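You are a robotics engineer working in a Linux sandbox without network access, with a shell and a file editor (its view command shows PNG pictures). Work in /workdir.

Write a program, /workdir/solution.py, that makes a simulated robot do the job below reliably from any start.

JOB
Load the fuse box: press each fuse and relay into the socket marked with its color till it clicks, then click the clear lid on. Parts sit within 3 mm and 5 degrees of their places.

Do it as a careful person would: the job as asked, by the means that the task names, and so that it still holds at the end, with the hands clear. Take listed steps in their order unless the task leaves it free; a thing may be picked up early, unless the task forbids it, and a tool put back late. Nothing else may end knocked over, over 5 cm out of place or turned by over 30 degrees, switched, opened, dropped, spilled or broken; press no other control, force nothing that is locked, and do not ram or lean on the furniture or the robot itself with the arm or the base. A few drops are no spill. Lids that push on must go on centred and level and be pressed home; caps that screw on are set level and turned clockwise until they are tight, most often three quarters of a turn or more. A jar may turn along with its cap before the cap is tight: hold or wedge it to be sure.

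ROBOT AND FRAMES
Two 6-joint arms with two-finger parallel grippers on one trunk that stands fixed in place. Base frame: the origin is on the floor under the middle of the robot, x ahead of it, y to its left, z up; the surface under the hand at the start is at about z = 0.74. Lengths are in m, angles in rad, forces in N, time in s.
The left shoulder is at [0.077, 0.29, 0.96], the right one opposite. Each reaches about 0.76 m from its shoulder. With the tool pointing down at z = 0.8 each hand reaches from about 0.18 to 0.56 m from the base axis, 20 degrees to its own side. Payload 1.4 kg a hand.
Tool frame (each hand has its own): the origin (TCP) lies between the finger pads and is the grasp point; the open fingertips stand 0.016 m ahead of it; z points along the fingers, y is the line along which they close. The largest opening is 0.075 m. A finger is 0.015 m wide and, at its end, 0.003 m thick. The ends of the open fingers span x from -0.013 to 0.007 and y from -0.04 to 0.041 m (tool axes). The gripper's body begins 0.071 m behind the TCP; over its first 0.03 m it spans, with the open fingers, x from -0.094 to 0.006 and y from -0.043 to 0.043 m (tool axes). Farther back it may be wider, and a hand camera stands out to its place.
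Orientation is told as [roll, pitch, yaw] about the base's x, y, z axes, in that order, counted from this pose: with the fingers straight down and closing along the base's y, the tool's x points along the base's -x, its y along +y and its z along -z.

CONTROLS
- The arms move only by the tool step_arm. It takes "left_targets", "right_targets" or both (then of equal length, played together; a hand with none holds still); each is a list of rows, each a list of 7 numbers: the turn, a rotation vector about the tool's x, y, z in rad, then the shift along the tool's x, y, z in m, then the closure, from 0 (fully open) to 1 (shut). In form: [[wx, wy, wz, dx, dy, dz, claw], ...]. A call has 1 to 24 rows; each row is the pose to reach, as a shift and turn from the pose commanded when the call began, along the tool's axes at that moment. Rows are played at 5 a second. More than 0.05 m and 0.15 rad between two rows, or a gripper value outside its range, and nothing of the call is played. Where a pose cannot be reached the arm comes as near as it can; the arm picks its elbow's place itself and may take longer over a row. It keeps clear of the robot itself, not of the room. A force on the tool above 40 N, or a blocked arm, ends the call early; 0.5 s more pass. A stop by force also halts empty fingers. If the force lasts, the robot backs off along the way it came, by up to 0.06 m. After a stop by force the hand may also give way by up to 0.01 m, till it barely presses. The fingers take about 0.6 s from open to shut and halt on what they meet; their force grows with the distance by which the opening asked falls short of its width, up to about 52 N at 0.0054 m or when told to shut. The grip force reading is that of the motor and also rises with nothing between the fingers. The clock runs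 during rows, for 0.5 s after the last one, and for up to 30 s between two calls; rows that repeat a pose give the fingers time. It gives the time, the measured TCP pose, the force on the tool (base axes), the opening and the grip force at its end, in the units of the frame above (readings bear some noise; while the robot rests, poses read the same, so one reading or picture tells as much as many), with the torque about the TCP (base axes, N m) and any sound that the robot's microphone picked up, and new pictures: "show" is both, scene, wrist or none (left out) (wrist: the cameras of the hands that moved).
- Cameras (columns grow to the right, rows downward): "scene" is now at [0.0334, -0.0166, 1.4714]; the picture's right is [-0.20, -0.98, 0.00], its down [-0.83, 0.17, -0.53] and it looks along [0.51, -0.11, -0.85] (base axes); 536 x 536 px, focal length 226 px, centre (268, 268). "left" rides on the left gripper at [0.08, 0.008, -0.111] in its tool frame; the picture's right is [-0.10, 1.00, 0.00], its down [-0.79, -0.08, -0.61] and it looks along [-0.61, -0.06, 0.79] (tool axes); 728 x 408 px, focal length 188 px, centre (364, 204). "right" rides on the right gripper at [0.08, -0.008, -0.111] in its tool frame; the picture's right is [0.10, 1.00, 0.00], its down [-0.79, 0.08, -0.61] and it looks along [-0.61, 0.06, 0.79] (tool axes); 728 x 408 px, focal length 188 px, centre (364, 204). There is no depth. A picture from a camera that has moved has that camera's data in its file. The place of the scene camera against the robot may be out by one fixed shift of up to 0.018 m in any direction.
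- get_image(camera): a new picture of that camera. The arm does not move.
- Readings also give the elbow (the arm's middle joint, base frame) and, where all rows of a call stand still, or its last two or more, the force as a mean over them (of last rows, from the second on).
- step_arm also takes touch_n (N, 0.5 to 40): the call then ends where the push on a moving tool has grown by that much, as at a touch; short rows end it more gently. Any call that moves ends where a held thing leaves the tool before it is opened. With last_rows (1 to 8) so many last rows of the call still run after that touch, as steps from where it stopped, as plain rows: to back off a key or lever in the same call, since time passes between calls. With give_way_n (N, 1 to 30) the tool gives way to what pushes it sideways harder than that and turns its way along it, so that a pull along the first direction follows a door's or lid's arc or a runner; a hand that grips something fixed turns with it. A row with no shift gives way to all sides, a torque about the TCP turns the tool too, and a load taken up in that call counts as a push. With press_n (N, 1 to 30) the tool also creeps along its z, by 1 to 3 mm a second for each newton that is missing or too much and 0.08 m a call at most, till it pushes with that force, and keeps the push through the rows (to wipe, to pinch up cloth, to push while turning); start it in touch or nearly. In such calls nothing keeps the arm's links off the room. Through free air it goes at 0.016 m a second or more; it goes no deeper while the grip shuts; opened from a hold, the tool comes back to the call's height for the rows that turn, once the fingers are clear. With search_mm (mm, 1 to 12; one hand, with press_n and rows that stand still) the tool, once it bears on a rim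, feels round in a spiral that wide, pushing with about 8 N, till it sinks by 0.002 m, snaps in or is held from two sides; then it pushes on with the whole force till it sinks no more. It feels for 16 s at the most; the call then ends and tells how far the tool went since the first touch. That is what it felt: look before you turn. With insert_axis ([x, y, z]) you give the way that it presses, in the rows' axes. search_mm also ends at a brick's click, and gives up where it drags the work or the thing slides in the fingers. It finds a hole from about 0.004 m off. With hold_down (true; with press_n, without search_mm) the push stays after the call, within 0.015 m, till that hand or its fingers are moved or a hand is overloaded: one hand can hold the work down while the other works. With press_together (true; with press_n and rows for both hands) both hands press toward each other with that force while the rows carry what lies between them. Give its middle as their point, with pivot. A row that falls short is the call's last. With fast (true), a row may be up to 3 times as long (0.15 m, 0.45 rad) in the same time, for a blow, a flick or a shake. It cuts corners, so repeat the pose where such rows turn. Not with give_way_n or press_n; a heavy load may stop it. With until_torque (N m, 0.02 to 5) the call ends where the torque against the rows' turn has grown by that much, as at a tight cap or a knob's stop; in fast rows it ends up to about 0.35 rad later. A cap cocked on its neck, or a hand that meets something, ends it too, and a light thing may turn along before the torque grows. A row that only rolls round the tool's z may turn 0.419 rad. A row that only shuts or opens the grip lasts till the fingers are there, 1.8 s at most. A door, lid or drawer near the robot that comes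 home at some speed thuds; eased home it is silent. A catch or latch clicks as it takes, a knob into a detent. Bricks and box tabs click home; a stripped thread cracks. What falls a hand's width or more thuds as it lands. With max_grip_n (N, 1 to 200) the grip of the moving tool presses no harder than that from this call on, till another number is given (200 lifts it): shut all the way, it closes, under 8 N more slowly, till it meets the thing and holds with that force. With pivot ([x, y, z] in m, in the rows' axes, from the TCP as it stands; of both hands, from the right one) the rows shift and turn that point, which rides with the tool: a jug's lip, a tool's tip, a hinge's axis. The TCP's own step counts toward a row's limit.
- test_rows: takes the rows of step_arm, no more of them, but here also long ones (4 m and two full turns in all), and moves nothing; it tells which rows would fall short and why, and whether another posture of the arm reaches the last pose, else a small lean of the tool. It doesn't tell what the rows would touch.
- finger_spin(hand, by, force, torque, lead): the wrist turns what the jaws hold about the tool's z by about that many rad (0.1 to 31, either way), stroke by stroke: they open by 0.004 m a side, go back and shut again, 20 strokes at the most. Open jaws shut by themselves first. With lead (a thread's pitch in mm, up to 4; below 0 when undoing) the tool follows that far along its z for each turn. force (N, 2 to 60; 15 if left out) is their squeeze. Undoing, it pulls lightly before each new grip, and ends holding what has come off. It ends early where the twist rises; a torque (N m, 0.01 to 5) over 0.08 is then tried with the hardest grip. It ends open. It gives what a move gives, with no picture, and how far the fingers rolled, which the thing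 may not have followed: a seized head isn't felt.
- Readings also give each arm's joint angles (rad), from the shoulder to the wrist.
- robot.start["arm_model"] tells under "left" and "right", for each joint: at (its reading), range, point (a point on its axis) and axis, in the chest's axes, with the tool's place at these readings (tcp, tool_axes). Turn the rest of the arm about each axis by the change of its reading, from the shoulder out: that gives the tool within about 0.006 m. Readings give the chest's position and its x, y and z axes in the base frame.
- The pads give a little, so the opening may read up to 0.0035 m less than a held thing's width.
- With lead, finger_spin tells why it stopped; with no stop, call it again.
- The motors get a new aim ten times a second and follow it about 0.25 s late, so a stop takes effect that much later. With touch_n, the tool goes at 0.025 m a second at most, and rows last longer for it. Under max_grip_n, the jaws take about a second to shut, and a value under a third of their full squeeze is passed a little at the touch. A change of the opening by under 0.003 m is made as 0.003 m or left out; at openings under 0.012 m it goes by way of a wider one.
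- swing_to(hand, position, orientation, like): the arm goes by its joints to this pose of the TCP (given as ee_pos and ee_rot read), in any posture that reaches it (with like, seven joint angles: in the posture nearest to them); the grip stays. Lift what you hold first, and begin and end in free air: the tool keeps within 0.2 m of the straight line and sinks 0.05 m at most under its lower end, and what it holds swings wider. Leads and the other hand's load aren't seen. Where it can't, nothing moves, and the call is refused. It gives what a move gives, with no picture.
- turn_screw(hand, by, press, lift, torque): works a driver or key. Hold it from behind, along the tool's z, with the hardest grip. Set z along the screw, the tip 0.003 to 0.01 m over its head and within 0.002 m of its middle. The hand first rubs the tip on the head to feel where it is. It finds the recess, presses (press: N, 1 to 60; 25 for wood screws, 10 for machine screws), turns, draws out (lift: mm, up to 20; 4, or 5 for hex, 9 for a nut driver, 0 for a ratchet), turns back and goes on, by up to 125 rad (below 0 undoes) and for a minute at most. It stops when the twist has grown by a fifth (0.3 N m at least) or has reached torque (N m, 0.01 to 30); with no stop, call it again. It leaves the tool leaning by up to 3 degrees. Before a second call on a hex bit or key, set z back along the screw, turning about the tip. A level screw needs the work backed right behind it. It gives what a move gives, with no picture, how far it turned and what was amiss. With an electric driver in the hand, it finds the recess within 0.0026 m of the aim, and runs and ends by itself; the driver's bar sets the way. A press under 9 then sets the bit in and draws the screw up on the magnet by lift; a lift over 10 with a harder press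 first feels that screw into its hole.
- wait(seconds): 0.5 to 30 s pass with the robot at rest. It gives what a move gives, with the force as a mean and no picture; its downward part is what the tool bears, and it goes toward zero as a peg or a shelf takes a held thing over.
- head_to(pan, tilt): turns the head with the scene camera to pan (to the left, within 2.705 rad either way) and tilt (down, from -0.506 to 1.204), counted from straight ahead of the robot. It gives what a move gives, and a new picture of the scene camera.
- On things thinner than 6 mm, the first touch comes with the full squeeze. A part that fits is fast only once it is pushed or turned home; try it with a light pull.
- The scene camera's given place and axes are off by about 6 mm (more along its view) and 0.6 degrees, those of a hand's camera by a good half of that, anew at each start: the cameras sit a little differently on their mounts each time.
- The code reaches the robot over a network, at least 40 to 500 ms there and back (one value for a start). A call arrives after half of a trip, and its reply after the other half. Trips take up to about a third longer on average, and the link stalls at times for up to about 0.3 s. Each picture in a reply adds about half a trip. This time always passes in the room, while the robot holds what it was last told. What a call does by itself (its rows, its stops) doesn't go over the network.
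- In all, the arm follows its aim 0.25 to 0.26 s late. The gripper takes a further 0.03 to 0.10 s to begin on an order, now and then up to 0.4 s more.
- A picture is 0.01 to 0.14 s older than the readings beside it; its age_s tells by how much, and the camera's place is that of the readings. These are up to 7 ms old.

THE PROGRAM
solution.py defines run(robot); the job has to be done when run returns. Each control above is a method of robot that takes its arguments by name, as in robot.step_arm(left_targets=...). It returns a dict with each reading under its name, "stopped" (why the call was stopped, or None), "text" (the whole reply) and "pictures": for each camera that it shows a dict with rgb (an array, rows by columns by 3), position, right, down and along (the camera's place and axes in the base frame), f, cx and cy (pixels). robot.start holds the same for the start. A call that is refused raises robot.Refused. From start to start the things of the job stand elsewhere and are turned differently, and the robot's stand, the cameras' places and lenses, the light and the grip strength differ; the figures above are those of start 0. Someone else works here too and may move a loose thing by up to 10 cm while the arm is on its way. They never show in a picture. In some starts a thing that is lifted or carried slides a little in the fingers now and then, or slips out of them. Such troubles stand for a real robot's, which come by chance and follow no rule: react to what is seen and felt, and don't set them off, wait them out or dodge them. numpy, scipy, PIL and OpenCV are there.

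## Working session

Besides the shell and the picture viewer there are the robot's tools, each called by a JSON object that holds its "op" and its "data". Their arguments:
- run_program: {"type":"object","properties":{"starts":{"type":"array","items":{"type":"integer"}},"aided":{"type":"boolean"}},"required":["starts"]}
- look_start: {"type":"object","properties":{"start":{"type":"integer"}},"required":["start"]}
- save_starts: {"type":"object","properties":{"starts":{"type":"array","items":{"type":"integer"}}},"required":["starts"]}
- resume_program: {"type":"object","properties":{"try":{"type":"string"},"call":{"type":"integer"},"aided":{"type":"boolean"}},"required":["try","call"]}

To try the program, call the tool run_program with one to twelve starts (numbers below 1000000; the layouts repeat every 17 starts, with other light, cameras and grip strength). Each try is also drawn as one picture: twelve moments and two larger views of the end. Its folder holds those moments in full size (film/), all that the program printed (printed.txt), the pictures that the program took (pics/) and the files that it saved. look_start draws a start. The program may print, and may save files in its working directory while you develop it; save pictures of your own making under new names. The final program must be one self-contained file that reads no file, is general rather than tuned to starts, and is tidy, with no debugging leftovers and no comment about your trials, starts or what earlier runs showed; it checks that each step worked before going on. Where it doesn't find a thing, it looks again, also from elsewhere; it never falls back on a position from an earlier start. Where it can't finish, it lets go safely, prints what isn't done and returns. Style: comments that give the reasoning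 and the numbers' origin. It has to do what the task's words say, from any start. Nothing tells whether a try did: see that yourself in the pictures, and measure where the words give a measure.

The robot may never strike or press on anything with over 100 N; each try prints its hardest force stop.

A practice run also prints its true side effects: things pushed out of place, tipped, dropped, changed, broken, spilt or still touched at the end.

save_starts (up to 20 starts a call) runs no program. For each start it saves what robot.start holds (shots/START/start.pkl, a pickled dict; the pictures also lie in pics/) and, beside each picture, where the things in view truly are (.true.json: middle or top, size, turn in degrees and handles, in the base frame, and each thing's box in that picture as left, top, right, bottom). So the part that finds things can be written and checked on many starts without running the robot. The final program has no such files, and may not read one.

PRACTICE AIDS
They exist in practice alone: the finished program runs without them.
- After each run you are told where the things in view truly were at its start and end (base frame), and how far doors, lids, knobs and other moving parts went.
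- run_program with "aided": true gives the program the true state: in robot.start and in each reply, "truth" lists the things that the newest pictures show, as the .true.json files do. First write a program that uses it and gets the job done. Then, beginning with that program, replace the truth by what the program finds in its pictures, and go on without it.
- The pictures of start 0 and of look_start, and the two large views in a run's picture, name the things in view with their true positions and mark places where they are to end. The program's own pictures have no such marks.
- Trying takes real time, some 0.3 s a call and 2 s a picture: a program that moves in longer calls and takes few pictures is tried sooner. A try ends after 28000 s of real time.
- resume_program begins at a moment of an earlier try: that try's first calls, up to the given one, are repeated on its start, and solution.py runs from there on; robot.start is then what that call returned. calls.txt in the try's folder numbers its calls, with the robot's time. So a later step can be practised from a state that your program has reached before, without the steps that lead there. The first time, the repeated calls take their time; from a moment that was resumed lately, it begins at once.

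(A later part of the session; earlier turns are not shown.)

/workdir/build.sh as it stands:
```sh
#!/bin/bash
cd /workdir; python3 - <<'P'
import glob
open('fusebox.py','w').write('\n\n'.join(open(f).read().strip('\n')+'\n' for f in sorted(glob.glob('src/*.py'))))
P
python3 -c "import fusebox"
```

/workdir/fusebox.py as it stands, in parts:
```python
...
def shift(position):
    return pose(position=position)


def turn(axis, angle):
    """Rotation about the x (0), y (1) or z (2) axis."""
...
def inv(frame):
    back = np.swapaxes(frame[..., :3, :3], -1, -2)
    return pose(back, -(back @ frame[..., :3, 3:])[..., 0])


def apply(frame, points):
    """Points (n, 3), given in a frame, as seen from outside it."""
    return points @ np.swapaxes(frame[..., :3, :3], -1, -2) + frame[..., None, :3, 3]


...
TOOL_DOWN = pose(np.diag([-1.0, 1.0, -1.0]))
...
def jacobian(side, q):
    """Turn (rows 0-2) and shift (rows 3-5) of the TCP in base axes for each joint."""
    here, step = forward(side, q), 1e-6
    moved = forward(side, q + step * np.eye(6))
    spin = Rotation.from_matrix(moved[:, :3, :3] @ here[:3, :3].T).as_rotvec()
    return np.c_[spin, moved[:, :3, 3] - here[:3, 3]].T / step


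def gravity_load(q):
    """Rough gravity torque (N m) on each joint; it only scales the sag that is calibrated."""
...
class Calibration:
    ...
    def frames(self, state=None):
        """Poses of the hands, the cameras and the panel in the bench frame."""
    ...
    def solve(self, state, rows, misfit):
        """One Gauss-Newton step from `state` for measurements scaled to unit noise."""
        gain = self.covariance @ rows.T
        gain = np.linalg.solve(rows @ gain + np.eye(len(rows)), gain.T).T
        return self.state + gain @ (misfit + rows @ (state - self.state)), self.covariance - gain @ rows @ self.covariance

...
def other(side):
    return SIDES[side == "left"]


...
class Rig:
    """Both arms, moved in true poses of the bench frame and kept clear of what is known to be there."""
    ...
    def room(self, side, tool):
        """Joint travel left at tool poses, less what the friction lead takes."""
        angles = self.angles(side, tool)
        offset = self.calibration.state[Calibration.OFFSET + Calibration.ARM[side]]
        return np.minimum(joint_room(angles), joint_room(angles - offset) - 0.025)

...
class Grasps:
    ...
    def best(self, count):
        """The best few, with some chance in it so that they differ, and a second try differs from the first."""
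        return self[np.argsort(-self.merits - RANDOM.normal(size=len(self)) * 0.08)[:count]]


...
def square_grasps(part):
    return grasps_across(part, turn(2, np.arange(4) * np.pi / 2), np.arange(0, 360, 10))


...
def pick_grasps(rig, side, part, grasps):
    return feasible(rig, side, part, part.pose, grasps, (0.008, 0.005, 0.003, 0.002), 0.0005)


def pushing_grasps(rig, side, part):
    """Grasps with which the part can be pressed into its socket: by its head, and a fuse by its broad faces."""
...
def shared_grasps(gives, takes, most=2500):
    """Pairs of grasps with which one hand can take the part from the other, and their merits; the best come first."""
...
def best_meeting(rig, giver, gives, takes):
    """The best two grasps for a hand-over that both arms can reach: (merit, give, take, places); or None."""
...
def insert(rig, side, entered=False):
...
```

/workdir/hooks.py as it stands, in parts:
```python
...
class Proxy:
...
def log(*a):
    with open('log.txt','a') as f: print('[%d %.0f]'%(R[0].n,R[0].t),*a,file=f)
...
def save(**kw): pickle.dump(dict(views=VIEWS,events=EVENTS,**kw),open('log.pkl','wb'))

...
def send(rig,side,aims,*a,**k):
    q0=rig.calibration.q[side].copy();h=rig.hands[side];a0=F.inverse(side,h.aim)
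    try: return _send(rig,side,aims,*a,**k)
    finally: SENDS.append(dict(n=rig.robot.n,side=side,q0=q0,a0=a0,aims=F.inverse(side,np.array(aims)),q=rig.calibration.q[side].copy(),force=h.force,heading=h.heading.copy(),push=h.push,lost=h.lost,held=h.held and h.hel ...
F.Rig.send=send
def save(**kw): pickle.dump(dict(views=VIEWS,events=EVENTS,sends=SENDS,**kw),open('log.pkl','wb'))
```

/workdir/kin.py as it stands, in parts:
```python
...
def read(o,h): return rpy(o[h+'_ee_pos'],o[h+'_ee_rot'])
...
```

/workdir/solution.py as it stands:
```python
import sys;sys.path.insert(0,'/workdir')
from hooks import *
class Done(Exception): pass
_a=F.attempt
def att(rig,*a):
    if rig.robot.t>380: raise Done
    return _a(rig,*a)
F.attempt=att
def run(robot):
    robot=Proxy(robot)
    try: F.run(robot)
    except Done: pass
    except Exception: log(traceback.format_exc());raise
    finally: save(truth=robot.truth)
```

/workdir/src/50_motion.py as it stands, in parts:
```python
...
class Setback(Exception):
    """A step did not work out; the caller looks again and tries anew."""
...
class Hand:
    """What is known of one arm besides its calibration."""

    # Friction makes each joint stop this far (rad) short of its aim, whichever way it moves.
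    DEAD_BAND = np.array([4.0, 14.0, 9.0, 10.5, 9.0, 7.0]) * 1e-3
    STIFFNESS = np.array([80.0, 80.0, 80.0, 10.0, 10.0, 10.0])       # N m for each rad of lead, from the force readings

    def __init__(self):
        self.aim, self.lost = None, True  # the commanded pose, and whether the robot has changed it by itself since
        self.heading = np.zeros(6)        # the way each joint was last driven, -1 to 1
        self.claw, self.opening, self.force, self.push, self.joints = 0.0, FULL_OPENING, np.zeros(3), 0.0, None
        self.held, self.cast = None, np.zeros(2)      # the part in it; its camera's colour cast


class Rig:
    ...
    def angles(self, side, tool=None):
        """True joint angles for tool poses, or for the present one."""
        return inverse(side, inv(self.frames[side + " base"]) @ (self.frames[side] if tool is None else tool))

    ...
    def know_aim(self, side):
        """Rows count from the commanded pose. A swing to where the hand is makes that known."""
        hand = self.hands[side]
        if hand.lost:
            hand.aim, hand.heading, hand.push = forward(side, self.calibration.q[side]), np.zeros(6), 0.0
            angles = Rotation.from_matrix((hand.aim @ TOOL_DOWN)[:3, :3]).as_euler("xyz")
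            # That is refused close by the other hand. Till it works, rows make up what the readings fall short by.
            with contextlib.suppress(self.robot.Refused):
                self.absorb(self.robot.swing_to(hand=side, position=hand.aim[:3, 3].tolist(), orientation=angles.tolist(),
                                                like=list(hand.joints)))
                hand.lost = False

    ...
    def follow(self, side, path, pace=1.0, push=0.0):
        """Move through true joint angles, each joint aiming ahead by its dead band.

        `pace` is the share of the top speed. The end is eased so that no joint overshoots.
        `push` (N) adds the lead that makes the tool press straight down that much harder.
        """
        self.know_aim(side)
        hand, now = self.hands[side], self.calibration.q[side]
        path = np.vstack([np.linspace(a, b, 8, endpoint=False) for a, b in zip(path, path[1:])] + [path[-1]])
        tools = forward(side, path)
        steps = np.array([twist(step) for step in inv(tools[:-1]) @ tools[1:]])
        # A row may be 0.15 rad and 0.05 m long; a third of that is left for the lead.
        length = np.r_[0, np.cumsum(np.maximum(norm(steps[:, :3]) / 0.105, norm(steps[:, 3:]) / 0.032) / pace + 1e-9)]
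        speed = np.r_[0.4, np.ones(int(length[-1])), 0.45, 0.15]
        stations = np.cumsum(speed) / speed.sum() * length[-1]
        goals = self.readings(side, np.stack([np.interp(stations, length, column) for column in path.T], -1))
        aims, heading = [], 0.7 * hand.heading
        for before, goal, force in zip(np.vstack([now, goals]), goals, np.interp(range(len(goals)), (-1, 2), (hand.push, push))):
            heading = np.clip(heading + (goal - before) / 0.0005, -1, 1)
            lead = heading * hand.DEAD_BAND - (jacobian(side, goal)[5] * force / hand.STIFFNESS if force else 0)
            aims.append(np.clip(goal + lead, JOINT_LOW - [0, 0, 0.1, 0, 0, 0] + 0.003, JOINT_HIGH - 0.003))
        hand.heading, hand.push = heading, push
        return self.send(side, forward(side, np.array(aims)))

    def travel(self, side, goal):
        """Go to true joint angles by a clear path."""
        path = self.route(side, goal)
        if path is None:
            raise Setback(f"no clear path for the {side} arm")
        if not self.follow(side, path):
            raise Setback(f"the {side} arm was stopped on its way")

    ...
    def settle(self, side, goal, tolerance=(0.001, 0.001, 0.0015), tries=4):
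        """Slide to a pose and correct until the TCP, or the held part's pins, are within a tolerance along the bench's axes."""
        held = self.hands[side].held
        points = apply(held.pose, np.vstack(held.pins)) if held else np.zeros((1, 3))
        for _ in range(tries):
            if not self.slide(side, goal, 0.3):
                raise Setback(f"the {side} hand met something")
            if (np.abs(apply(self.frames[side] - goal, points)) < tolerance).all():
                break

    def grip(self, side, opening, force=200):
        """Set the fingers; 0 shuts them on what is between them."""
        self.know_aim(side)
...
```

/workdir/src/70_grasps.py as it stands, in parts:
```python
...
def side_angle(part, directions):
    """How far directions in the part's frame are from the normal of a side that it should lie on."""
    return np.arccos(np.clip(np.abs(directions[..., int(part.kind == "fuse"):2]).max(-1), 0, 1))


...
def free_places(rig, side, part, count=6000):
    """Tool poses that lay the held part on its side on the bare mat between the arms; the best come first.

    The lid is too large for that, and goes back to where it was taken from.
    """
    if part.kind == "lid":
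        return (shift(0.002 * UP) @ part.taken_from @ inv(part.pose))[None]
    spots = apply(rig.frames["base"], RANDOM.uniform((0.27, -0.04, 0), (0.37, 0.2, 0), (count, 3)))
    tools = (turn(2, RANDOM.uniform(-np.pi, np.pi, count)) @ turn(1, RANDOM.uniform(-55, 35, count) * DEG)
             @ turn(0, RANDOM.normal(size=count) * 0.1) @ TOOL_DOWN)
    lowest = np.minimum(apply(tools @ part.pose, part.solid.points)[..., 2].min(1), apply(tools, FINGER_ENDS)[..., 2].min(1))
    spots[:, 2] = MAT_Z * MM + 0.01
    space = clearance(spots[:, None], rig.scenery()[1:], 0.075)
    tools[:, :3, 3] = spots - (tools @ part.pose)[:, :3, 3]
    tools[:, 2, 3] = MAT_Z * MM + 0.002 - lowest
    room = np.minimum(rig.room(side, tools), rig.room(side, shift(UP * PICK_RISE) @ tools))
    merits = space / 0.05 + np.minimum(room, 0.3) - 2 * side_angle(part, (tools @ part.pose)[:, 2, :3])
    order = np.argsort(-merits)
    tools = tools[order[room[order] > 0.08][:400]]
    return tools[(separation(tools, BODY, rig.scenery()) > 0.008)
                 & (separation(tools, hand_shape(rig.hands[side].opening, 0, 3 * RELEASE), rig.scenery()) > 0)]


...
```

```bash
cd /workdir; python3 - <<'P'
def sub(f,a,b,n=1):
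    s=open(f).read(); assert s.count(a)==n,(f,a,s.count(a)); open(f,'w').write(s.replace(a,b))
M='src/50_motion.py'
sub(M,'''    # Friction makes each joint stop this far (rad) short of its aim, whichever way it moves.
    DEAD_BAND = np.array([4.0, 14.0, 9.0, 10.5, 9.0, 7.0]) * 1e-3
''','''    # Friction makes each joint stop this far (rad) short of its aim, whichever way it moves; more for each N m that it bears.
    DEAD_BAND, BAND_PER_LOAD = np.array([4.0, 4.5, 8.5, 11.0, 8.0, 6.5]) * 1e-3, np.array([0, 1.2e-3, 0, 0, 0, 0])
''')
sub(M,'''        self.heading = np.zeros(6)        # the way each joint was last driven, -1 to 1
''','''        self.heading = np.zeros(6)        # the way each joint was last driven, -1 to 1
        self.trim = np.zeros(6)           # what the joints have lately fallen short by, besides friction
''')
sub(M,'''            lead = heading * hand.DEAD_BAND - (jacobian(side, goal)[5] * force / hand.STIFFNESS if force else 0)
''','''            lead = hand.trim + heading * (hand.DEAD_BAND + hand.BAND_PER_LOAD * np.abs(gravity_load(goal)))
            lead -= jacobian(side, goal)[5] * force / hand.STIFFNESS if force else 0
''')
sub(M,'''            raise Setback(f"no clear path for the {side} arm")
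''','''            raise Setback(f"no clear path for the {side} arm")
        self.hands[side].trim /= 2        # it holds only for postures like the last one
''')
sub(M,'''        held = self.hands[side].held
        points = apply(held.pose, np.vstack(held.pins)) if held else np.zeros((1, 3))
''','''        hand = self.hands[side]
        points = apply(hand.held.pose, np.vstack(hand.held.pins)) if hand.held else np.zeros((1, 3))
''')
sub(M,'''                raise Setback(f"the {side} hand met something")
''','''                raise Setback(f"the {side} hand met something")
            # Misses of the joints that nearly cancel at the tool are mostly chance, so they are damped out.
            effect = jacobian(side, self.angles(side)) * np.repeat([0.15, 1], 3)[:, None]
            miss = effect.T @ effect @ (self.angles(side, goal) - self.angles(side))
            hand.trim = np.clip(hand.trim + 0.6 * np.linalg.solve(effect.T @ effect + 0.002 * np.eye(6), miss), -0.03, 0.03)
''')
sub('hooks.py',"heading=h.heading.copy(),","heading=h.heading.copy(),trim=h.trim.copy(),")
P
./build.sh; grep -B8 -A3 "did not shut" runs/023*/log.txt | cut -c18-230; grep -B8 -A1 "cannot be handed" runs/022*/log.txt runs/023*/log.txt | cut -c18-230; grep -B8 -A5 "no clear path" runs/022*/log.txt | cut -c18-230
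```

```text
log.txt-[83 212] INSPECT orange fuse v24-25 q1.13 at[114. -27. -36.] e[1.5 0.1 0.4] tilt 90.0/90
log.txt-[83 212]  pick right w34 s8 m2.0 y[0. 0. 1.] z[-0.5 -0.8  0. ] p[ 5. 13. -6.] (20,)
log.txt-[90 226]  picked w22.6 at[114. -28.  -7.] e[ 1.7  4.8 -0.9] tilt 90.1/71
log.txt-[94 236]  laid at[-229.  148.  -51.] e[-9.7  1.4  0.4] tilt 90.0/90
log.txt-[99 248] INSPECT purple fuse v27-28 q1.21 at[ 17. 364. -51.] e[1.2 0.4 0.4] tilt 90.0/90
log.txt-[99 248]  pick left w29 s3 m2.3 y[ 1. -0.  0.] z[ 0.   1.  -0.2] p[ -0. -13.   5.] ()
log.txt-[106 260]  picked w28.1 at[ 15. 364. -19.] e[ 0.9  0.1 -0.3] tilt 89.6/89
log.txt-[111 271]   measure#0 d [-0.   0.4  0.1] [ 0.5 -0.1 -0.1] at[-82.  90.  73.] e[ 0.6  0.2 -0.5] tilt 30.4/30 0.85 0.83
log.txt:[119 284] >> the right fingers did not shut on the purple fuse
log.txt-[125 298]  laid at[-218.  288.  -51.] e[ 1.4 -0.9  0.4] tilt 90.0/90
log.txt-[131 313] INSPECT purple fuse v32-33 q0.97 at[-218.  289.  -51.] e[ 0.5 -0.4  0.4] tilt 90.0/90
log.txt-[131 313]  pick left w29 s8 m3.1 y[-1.  0.  0.] z[-0. -1. -0.] p[ 0. 12. -3.] ()

log.txt-[63 154]  pick right w29 s8 m2.0 y[ 1.  0. -0.] z[0.  0.4 0.9] p[ -0.  -3. -14.] (20,)
log.txt-[69 165] >> the right fingers came down on something beside the brown fuse
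log.txt-[79 190] INSPECT fan relay v23-25 q0.27 at[155. 165. -26.] e[ 1.1  0.7 -0. ] tilt 90.0/90
log.txt-[79 190]  pick left w37 s8 m2.5 y[ 0.  0. -1.] z[ 0.7 -0.7 -0. ] p[-2.  6. -6.] (20,)
log.txt-[89 208]  picked w36.6 at[152. 167.   0.] e[2.6 0.1 0.2] tilt 90.6/90
log.txt-[94 221]  laid at[-214.   99.  -41.] e[-0.6 -0.3  0. ] tilt 90.0/90
log.txt-[101 239] INSPECT brown fuse v27-29 q0.29 at[ 69.  24. -24.] e[  59.2 -213.7   -3.2] tilt 171.1/0 old
log.txt-[101 239]  pick right w29 s8 m1.8 y[1. 0. 0.] z[-0.   0.6  0.8] p[  0.   0. -15.] (20,)
log.txt:[109 256] >> the right fingers did not shut on the brown fuse
log.txt-[115 270]  search brown fuse q0.00
log.txt-[125 295]  found at[ 10. 238. -22.] e[-0.   0.  -0.6] tilt 0.0/0
log.txt-[131 312] INSPECT brown fuse v31-38 q0.36 at[ 10. 238. -22.] e[-0.   0.  -0.6] tilt 0.0/0
log.txt-[113 259]    push 3 at[-18. -95.  13.] e[ 1.2  0.1 -1.1] tilt 0.2/1 [-1.4  0.   5.5]
log.txt-[116 262] ! None ['heard: snap']
log.txt-[116 262]    push 16 at[-19. -95.   3.] e[-0.6 -0.2 -2.4] tilt 0.4/1 [ 0.4 -1.1 17.3]
log.txt-[119 264]   measure#3 d [-0.1 -0.4 -0. ] [0.  0.1 0.1] at[-17. -95.   4.] e[ 0.9  0.1 -0.7] tilt 0.3/1 0.90 0.95
log.txt-[121 269]  SEATED purple fuse at[-17. -95.   4.] e[ 0.8  0.4 -0.5] tilt 0.0/0
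log.txt-[126 281] INSPECT pump relay v35-36 q0.41 at[147. 265. -26.] e[1.9 0.4 0. ] tilt 90.0/90
log.txt-[126 281]  pick left w28 s8 m2.2 y[-1.  0.  0.] z[-0.  -0.8 -0.6] p[ 0. 22.  3.] ()
log.txt-[134 294]  picked w26.6 at[145. 266.  -0.] e[2.9 0.4 1.9] tilt 88.9/89
log.txt:[134 294] >> the pump relay cannot be handed over as it is held
log.txt-[140 307]  laid at[-201.  141.  -41.] e[ 2.2 -1.8  0. ] tilt 90.0/90

log.txt-[127 280]  pick left w28 s5 m2.4 y[ 1. -0.  0.] z[ 0.   0.8 -0.6] p[ -0. -16.  -2.] ()
log.txt-[135 295] >> the left fingers came down on something beside the pump relay
log.txt-[145 316] INSPECT pump relay v37-40 q0.39 at[147. 265. -26.] e[ 1.8 -0.2  0. ] tilt 90.0/90
log.txt-[145 316]  pick left w28 s8 m2.9 y[-1. -0. -0.] z[ 0.  -0.8 -0.5] p[-0. 11. 11.] (20,)
log.txt-[153 333] >> the left fingers came down on something beside the pump relay
log.txt-[159 350] INSPECT pump relay v42-43 q0.37 at[147. 266. -26.] e[1.8 1.  0. ] tilt 90.0/90
log.txt-[159 350]  pick left w28 s8 m1.9 y[ 1. -0.  0.] z[ 0.   0.9 -0.5] p[ -0. -18.  21.] ()
log.txt-[168 367]  picked w27.1 at[148. 268.   6.] e[5.9 0.9 1.2] tilt 89.4/89
log.txt:[168 367] >> the pump relay cannot be handed over as it is held
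log.txt-[174 380]  laid at[-215.  170.  -41.] e[ 4.5 -3.9  0. ] tilt 90.0/90
log.txt-[648 1248]  SEATED horn relay at[32. 70.  7.] e[ 0.9 -0.2 -0.5] tilt 0.0/1
log.txt-[653 1258] INSPECT yellow fuse v154-155 q1.15 at[128. 359. -51.] e[1.5 0.6 0.4] tilt 90.0/90
log.txt-[653 1258]  pick left w34 s8 m1.6 y[-0.  0.  1.] z[-0.6 -0.8  0. ] p[15. 13. -6.] (20,)
log.txt-[661 1273]  picked w32.9 at[126. 359. -22.] e[2.  1.1 0.3] tilt 90.6/91
log.txt-[666 1283]  laid at[-229.  157.  -51.] e[ 1.7 -0.2  0.4] tilt 90.0/90
log.txt-[671 1292] INSPECT yellow fuse v157-158 q1.36 at[-230.  158.  -50.] e[0.8 0.6 0.7] tilt 86.1/90
log.txt-[671 1292]  pick right w29 s8 m2.5 y[-1.  0.  0.] z[-0.  -0.9 -0.3] p[ 0. 14. -1.] ()
log.txt-[680 1313]  picked w28.1 at[-230.  159.  -17.] e[-1.1  0.1 -0. ] tilt 86.2/90
log.txt:[683 1324] >> no clear path for the left arm
log.txt-[688 1342]  laid at[-196.  363.  -51.] e[0.8 0.3 0.4] tilt 90.0/90
log.txt-[693 1354] INSPECT yellow fuse v160-161 q1.25 at[-197.  364.  -51.] e[-0.2  1.4  0.4] tilt 90.0/90
log.txt-[693 1354]  pick left w29 s8 m3.1 y[ 1. -0.  0.] z[ 0.  1. -0.] p[ -0. -12.  -3.] ()
log.txt-[702 1370]  picked w28.1 at[-197.  365.  -16.] e[1.2 0.4 0.5] tilt 89.9/90
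log.txt-[707 1378]   measure#39 d [ 0.2  0.4 -0.7] [ 0.  -0.1 -0.1] at[-101.  198.   45.] e[ 1.  -0.4  0.9] tilt 57.8/58 0.95 0.74
```

```bash
cd /workdir; cat > t/pl2.py <<'P'
import sys,pickle,time,numpy as np
sys.path.insert(0,'/workdir');import fusebox as F
np.set_printoptions(precision=2,suppress=True,linewidth=220)
def load(path):
    rig=pickle.load(open(path,'rb'))
    for h in rig.hands.values(): h.trim=np.zeros(6)
    return rig
if __name__=='__main__':
  rig=load(sys.argv[1]);part=[p for p in rig.loose if p.name==sys.argv[2]][0]
  print(part.pose)
  for k in range(int(sys.argv[3])):
    t=time.time()
    pushing={s:F.pushing_grasps(rig,s,part) for s in F.SIDES}
    for s in F.SIDES:
        direct=F.pick_grasps(rig,s,part,pushing[s]).best(1)
        picks=F.pick_grasps(rig,s,part,F.square_grasps(part))
        g,tk,m=F.shared_grasps(picks,pushing[F.other(s)])
        me=F.best_meeting(rig,s,picks,pushing[F.other(s)])
        print(s,'push',len(pushing[s]),pushing[s].merits.max(initial=0).round(2),'direct',direct.merits,'picks',len(picks),picks.merits.max(initial=0).round(2),'pairs',len(m),m[:3],'meet',me and round(me[0],2))
    print(time.time()-t)
P
./py t/pl2.py runs/022_start37/ck107.pkl purple 4
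```

```text
[[ 0.78  0.    0.62 -0.22]
 [ 0.62 -0.   -0.78  0.22]
 [-0.    1.    0.   -0.05]
 [ 0.    0.    0.    1.  ]]
left push 0 0.0 direct [] picks 48 3.12 pairs 0 [] meet None
right push 300 2.78 direct [] picks 78 2.89 pairs 0 [] meet None
1.7678866386413574
left push 0 0.0 direct [] picks 48 3.12 pairs 0 [] meet None
right push 300 2.78 direct [] picks 78 2.89 pairs 0 [] meet None
1.6438779830932617
left push 0 0.0 direct [] picks 48 3.12 pairs 0 [] meet None
right push 300 2.78 direct [] picks 78 2.89 pairs 0 [] meet None
1.6163585186004639
left push 0 0.0 direct [] picks 48 3.12 pairs 0 [] meet None
right push 300 2.78 direct [] picks 78 2.89 pairs 0 [] meet None
1.609668254852295
```

```bash
cd /workdir; cat > t/pl3.py <<'P'
import sys;sys.path.insert(0,'/workdir/t')
from pl2 import *
rig=load(sys.argv[1]);part=[p for p in rig.loose if p.name==sys.argv[2]][0]
picks=F.pick_grasps(rig,'left',part,F.square_grasps(part))
d=lambda g:'m%.2f y%s z%s p%s'%(g.merits,g.poses[:3,1].round(1),g.poses[:3,2].round(2),(g.poses[:3,3]*1e3).round())
for i in range(0,len(picks),4): print(d(picks[i]))
push=F.pushing_grasps(rig,'right',part)
print(len(push));
for i in range(0,len(push),15): print(d(push[i]))
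_f=F.feasible
F.feasible=lambda *a:_f(*a[:-1],2000)
push=F.pushing_grasps(rig,'right',part);print(len(push))
g,t,m=F.shared_grasps(picks,push,20000);print(len(m))
for i in range(0,min(len(m),60),5): print(m[i].round(2),d(g[i]),'|',d(t[i]))
P
./py t/pl3.py runs/022_start37/ck107.pkl purple
```

```text
m3.12 y[ 1. -0.  0.] z[-0. -1.  0.] p[ 0. 12.  3.]
m2.91 y[ 1. -0.  0.] z[-0.   -0.98 -0.17] p[ 0. 14.  2.]
m2.68 y[ 1. -0.  0.] z[-0.   -0.98 -0.17] p[ 0. 15. -3.]
m2.81 y[ 1. -0.  0.] z[-0. -1.  0.] p[ 0. 13.  6.]
m2.57 y[ 1. -0.  0.] z[-0.   -0.94 -0.34] p[ 0. 15. -1.]
m2.53 y[ 1. -0.  0.] z[-0. -1.  0.] p[ 0. 16. -3.]
m2.54 y[ 1. -0.  0.] z[-0.   -0.98  0.17] p[ 0. 14. -2.]
m2.46 y[ 1. -0.  0.] z[-0. -1.  0.] p[ 0. 14.  9.]
m2.48 y[ 1. -0.  0.] z[-0. -1.  0.] p[ 0. 17. -3.]
m2.36 y[ 1. -0.  0.] z[-0.   -0.98  0.17] p[ 0. 15.  3.]
m2.38 y[ 1. -0.  0.] z[-0.   -0.94 -0.34] p[ 0. 16. -4.]
m2.28 y[ 1. -0.  0.] z[-0.   -0.98  0.17] p[ 0. 16.  0.]
300
m2.75 y[0. 1. 0.] z[ 0.  0. -1.] p[-3.  0. 10.]
m2.68 y[0. 1. 0.] z[ 0.  0. -1.] p[ 3.  0. 10.]
m2.60 y[0. 1. 0.] z[ 0.5   0.   -0.87] p[-7.  0. 12.]
m2.55 y[0. 1. 0.] z[ 0.34  0.   -0.94] p[ 2.  0. 11.]
m2.55 y[0. 1. 0.] z[ 0.34  0.   -0.94] p[-8.  0. 14.]
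m2.47 y[0. 1. 0.] z[ 0.34  0.   -0.94] p[-9.  0. 16.]
m2.52 y[0. 1. 0.] z[ 0.17  0.   -0.98] p[ 4.  0. 13.]
m2.44 y[0. 1. 0.] z[ 0.17  0.   -0.98] p[-11.   0.  12.]
m2.40 y[0. 1. 0.] z[ 0.17  0.   -0.98] p[-6.  0. 19.]
m2.32 y[0. 1. 0.] z[ 0.34  0.   -0.94] p[-4.  0. 20.]
m2.75 y[-0. -1.  0.] z[-0.17  0.   -0.98] p[ 2. -0. 11.]
m2.48 y[-0. -1.  0.] z[-0.17  0.   -0.98] p[-3.  0. 16.]
m2.61 y[-0. -1.  0.] z[ 0.  0. -1.] p[ 3. -0. 17.]
m2.52 y[-0. -1.  0.] z[-0.17  0.   -0.98] p[-4.  0. 13.]
m2.62 y[-0. -1.  0.] z[-0.5   0.   -0.87] p[ 4. -0. 14.]
m2.52 y[-0. -1.  0.] z[-0.5   0.   -0.87] p[ 9. -0. 15.]
m2.56 y[-0. -1.  0.] z[-0.17  0.   -0.98] p[-4.  0. 10.]
m2.45 y[-0. -1.  0.] z[-0.5   0.   -0.87] p[11. -0. 13.]
m2.38 y[-0. -1.  0.] z[ 0.  0. -1.] p[-9.  0. 14.]
m2.29 y[-0. -1.  0.] z[-0.5   0.   -0.87] p[-7.  0. 12.]
620
0
```

```bash
cd /workdir; python3 - <<'P'
def sub(f,a,b,n=1):
    s=open(f).read(); assert s.count(a)==n,(f,a,s.count(a)); open(f,'w').write(s.replace(a,b))
sub('src/70_grasps.py','''    merits = space / 0.05 + np.minimum(room, 0.3) - 2 * side_angle(part, (tools @ part.pose)[:, 2, :3])
''','''    # For a hand-over, the left hand has to take it again with the fingers' straight edge toward its head.
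    laid = tools @ part.pose
    again = rig.room("left", shift(spots) @ turn(2, np.arctan2(-laid[:, 1, 2], -laid[:, 0, 2])) @ TOOL_DOWN)
    merits = space / 0.05 + np.minimum(room, 0.3) + 2 * np.clip(again, 0, 0.4) - 2 * side_angle(part, laid[:, 2, :3])
''')
open('hooks.py','a').write('''
_grip=F.Rig.grip
def grip(rig,side,opening,*a):
    _grip(rig,side,opening,*a)
    if opening==0 and rig.hands[F.other(side)].held: log('   take w%.1f'%(rig.hands[side].opening*1e3))
F.Rig.grip=grip
_settle=F.Rig.settle
def settle(rig,side,goal,tolerance=(.001,.001,.0015),*a):
    n=rig.robot.n;_settle(rig,side,goal,tolerance,*a);e=(rig.frames[side]-goal)[:3,3]
    if (abs(e)>1.5*np.array(tolerance)).any(): log('   settle',side[0],rig.robot.n-n,e*1e3,rig.hands[side].trim*1e3)
F.Rig.settle=settle
''')
open('solution.py','w').write('''import sys;sys.path.insert(0,'/workdir')
from hooks import *
def run(robot):
    robot=Proxy(robot)
    try: F.run(robot)
    except Exception: log(traceback.format_exc());raise
    finally: save(truth=robot.truth)
''')
P
cp solution.py devsol.py; ./build.sh; cat > t/fp.py <<'P'
import sys;sys.path.insert(0,'/workdir/t')
from pl2 import *
rig=load('runs/022_start37/ck107.pkl');part=[p for p in rig.loose if p.name=='purple'][0]
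g=F.pick_grasps(rig,'left',part,F.square_grasps(part))[0]
rig.hands['left'].held=part;part.pose=F.inv(g.poses)
T=F.free_places(rig,'left',part);print(len(T));print((T[:8]@part.pose)[:,:3,2:].reshape(8,-1),rig.angles('left',T[:8]))
P
./py t/fp.py
```

```text
99
[[ 0.55 -0.22  0.83  0.21 -0.09 -0.05]
 [ 0.77 -0.21  0.64  0.19 -0.06 -0.05]
 [-0.62 -0.2  -0.77  0.21  0.12 -0.05]
 [ 0.68 -0.2   0.72  0.21  0.15 -0.05]
 [-0.2  -0.15 -0.97  0.33 -0.15 -0.05]
 [-0.48 -0.19 -0.87  0.21  0.1  -0.05]
 [ 0.05 -0.16  0.99  0.32 -0.15 -0.05]
 [ 0.81 -0.19  0.58  0.19  0.02 -0.05]] [[-0.59  0.55  2.12  0.55 -0.1   1.58]
 [-0.65  0.61  2.    0.59 -0.06  1.34]
 [-0.84  0.55  2.05  0.56 -0.14 -1.41]
 [-0.69  0.6   1.98  0.68  0.14  1.52]
 [-0.59  0.53  2.17  0.47  0.14 -1.18]
 [-0.83  0.51  2.13  0.43 -0.1  -1.24]
 [-0.13  0.42  2.38  0.29 -0.15  1.65]
 [-0.67  0.66  1.89  0.67  0.03  1.29]]
```

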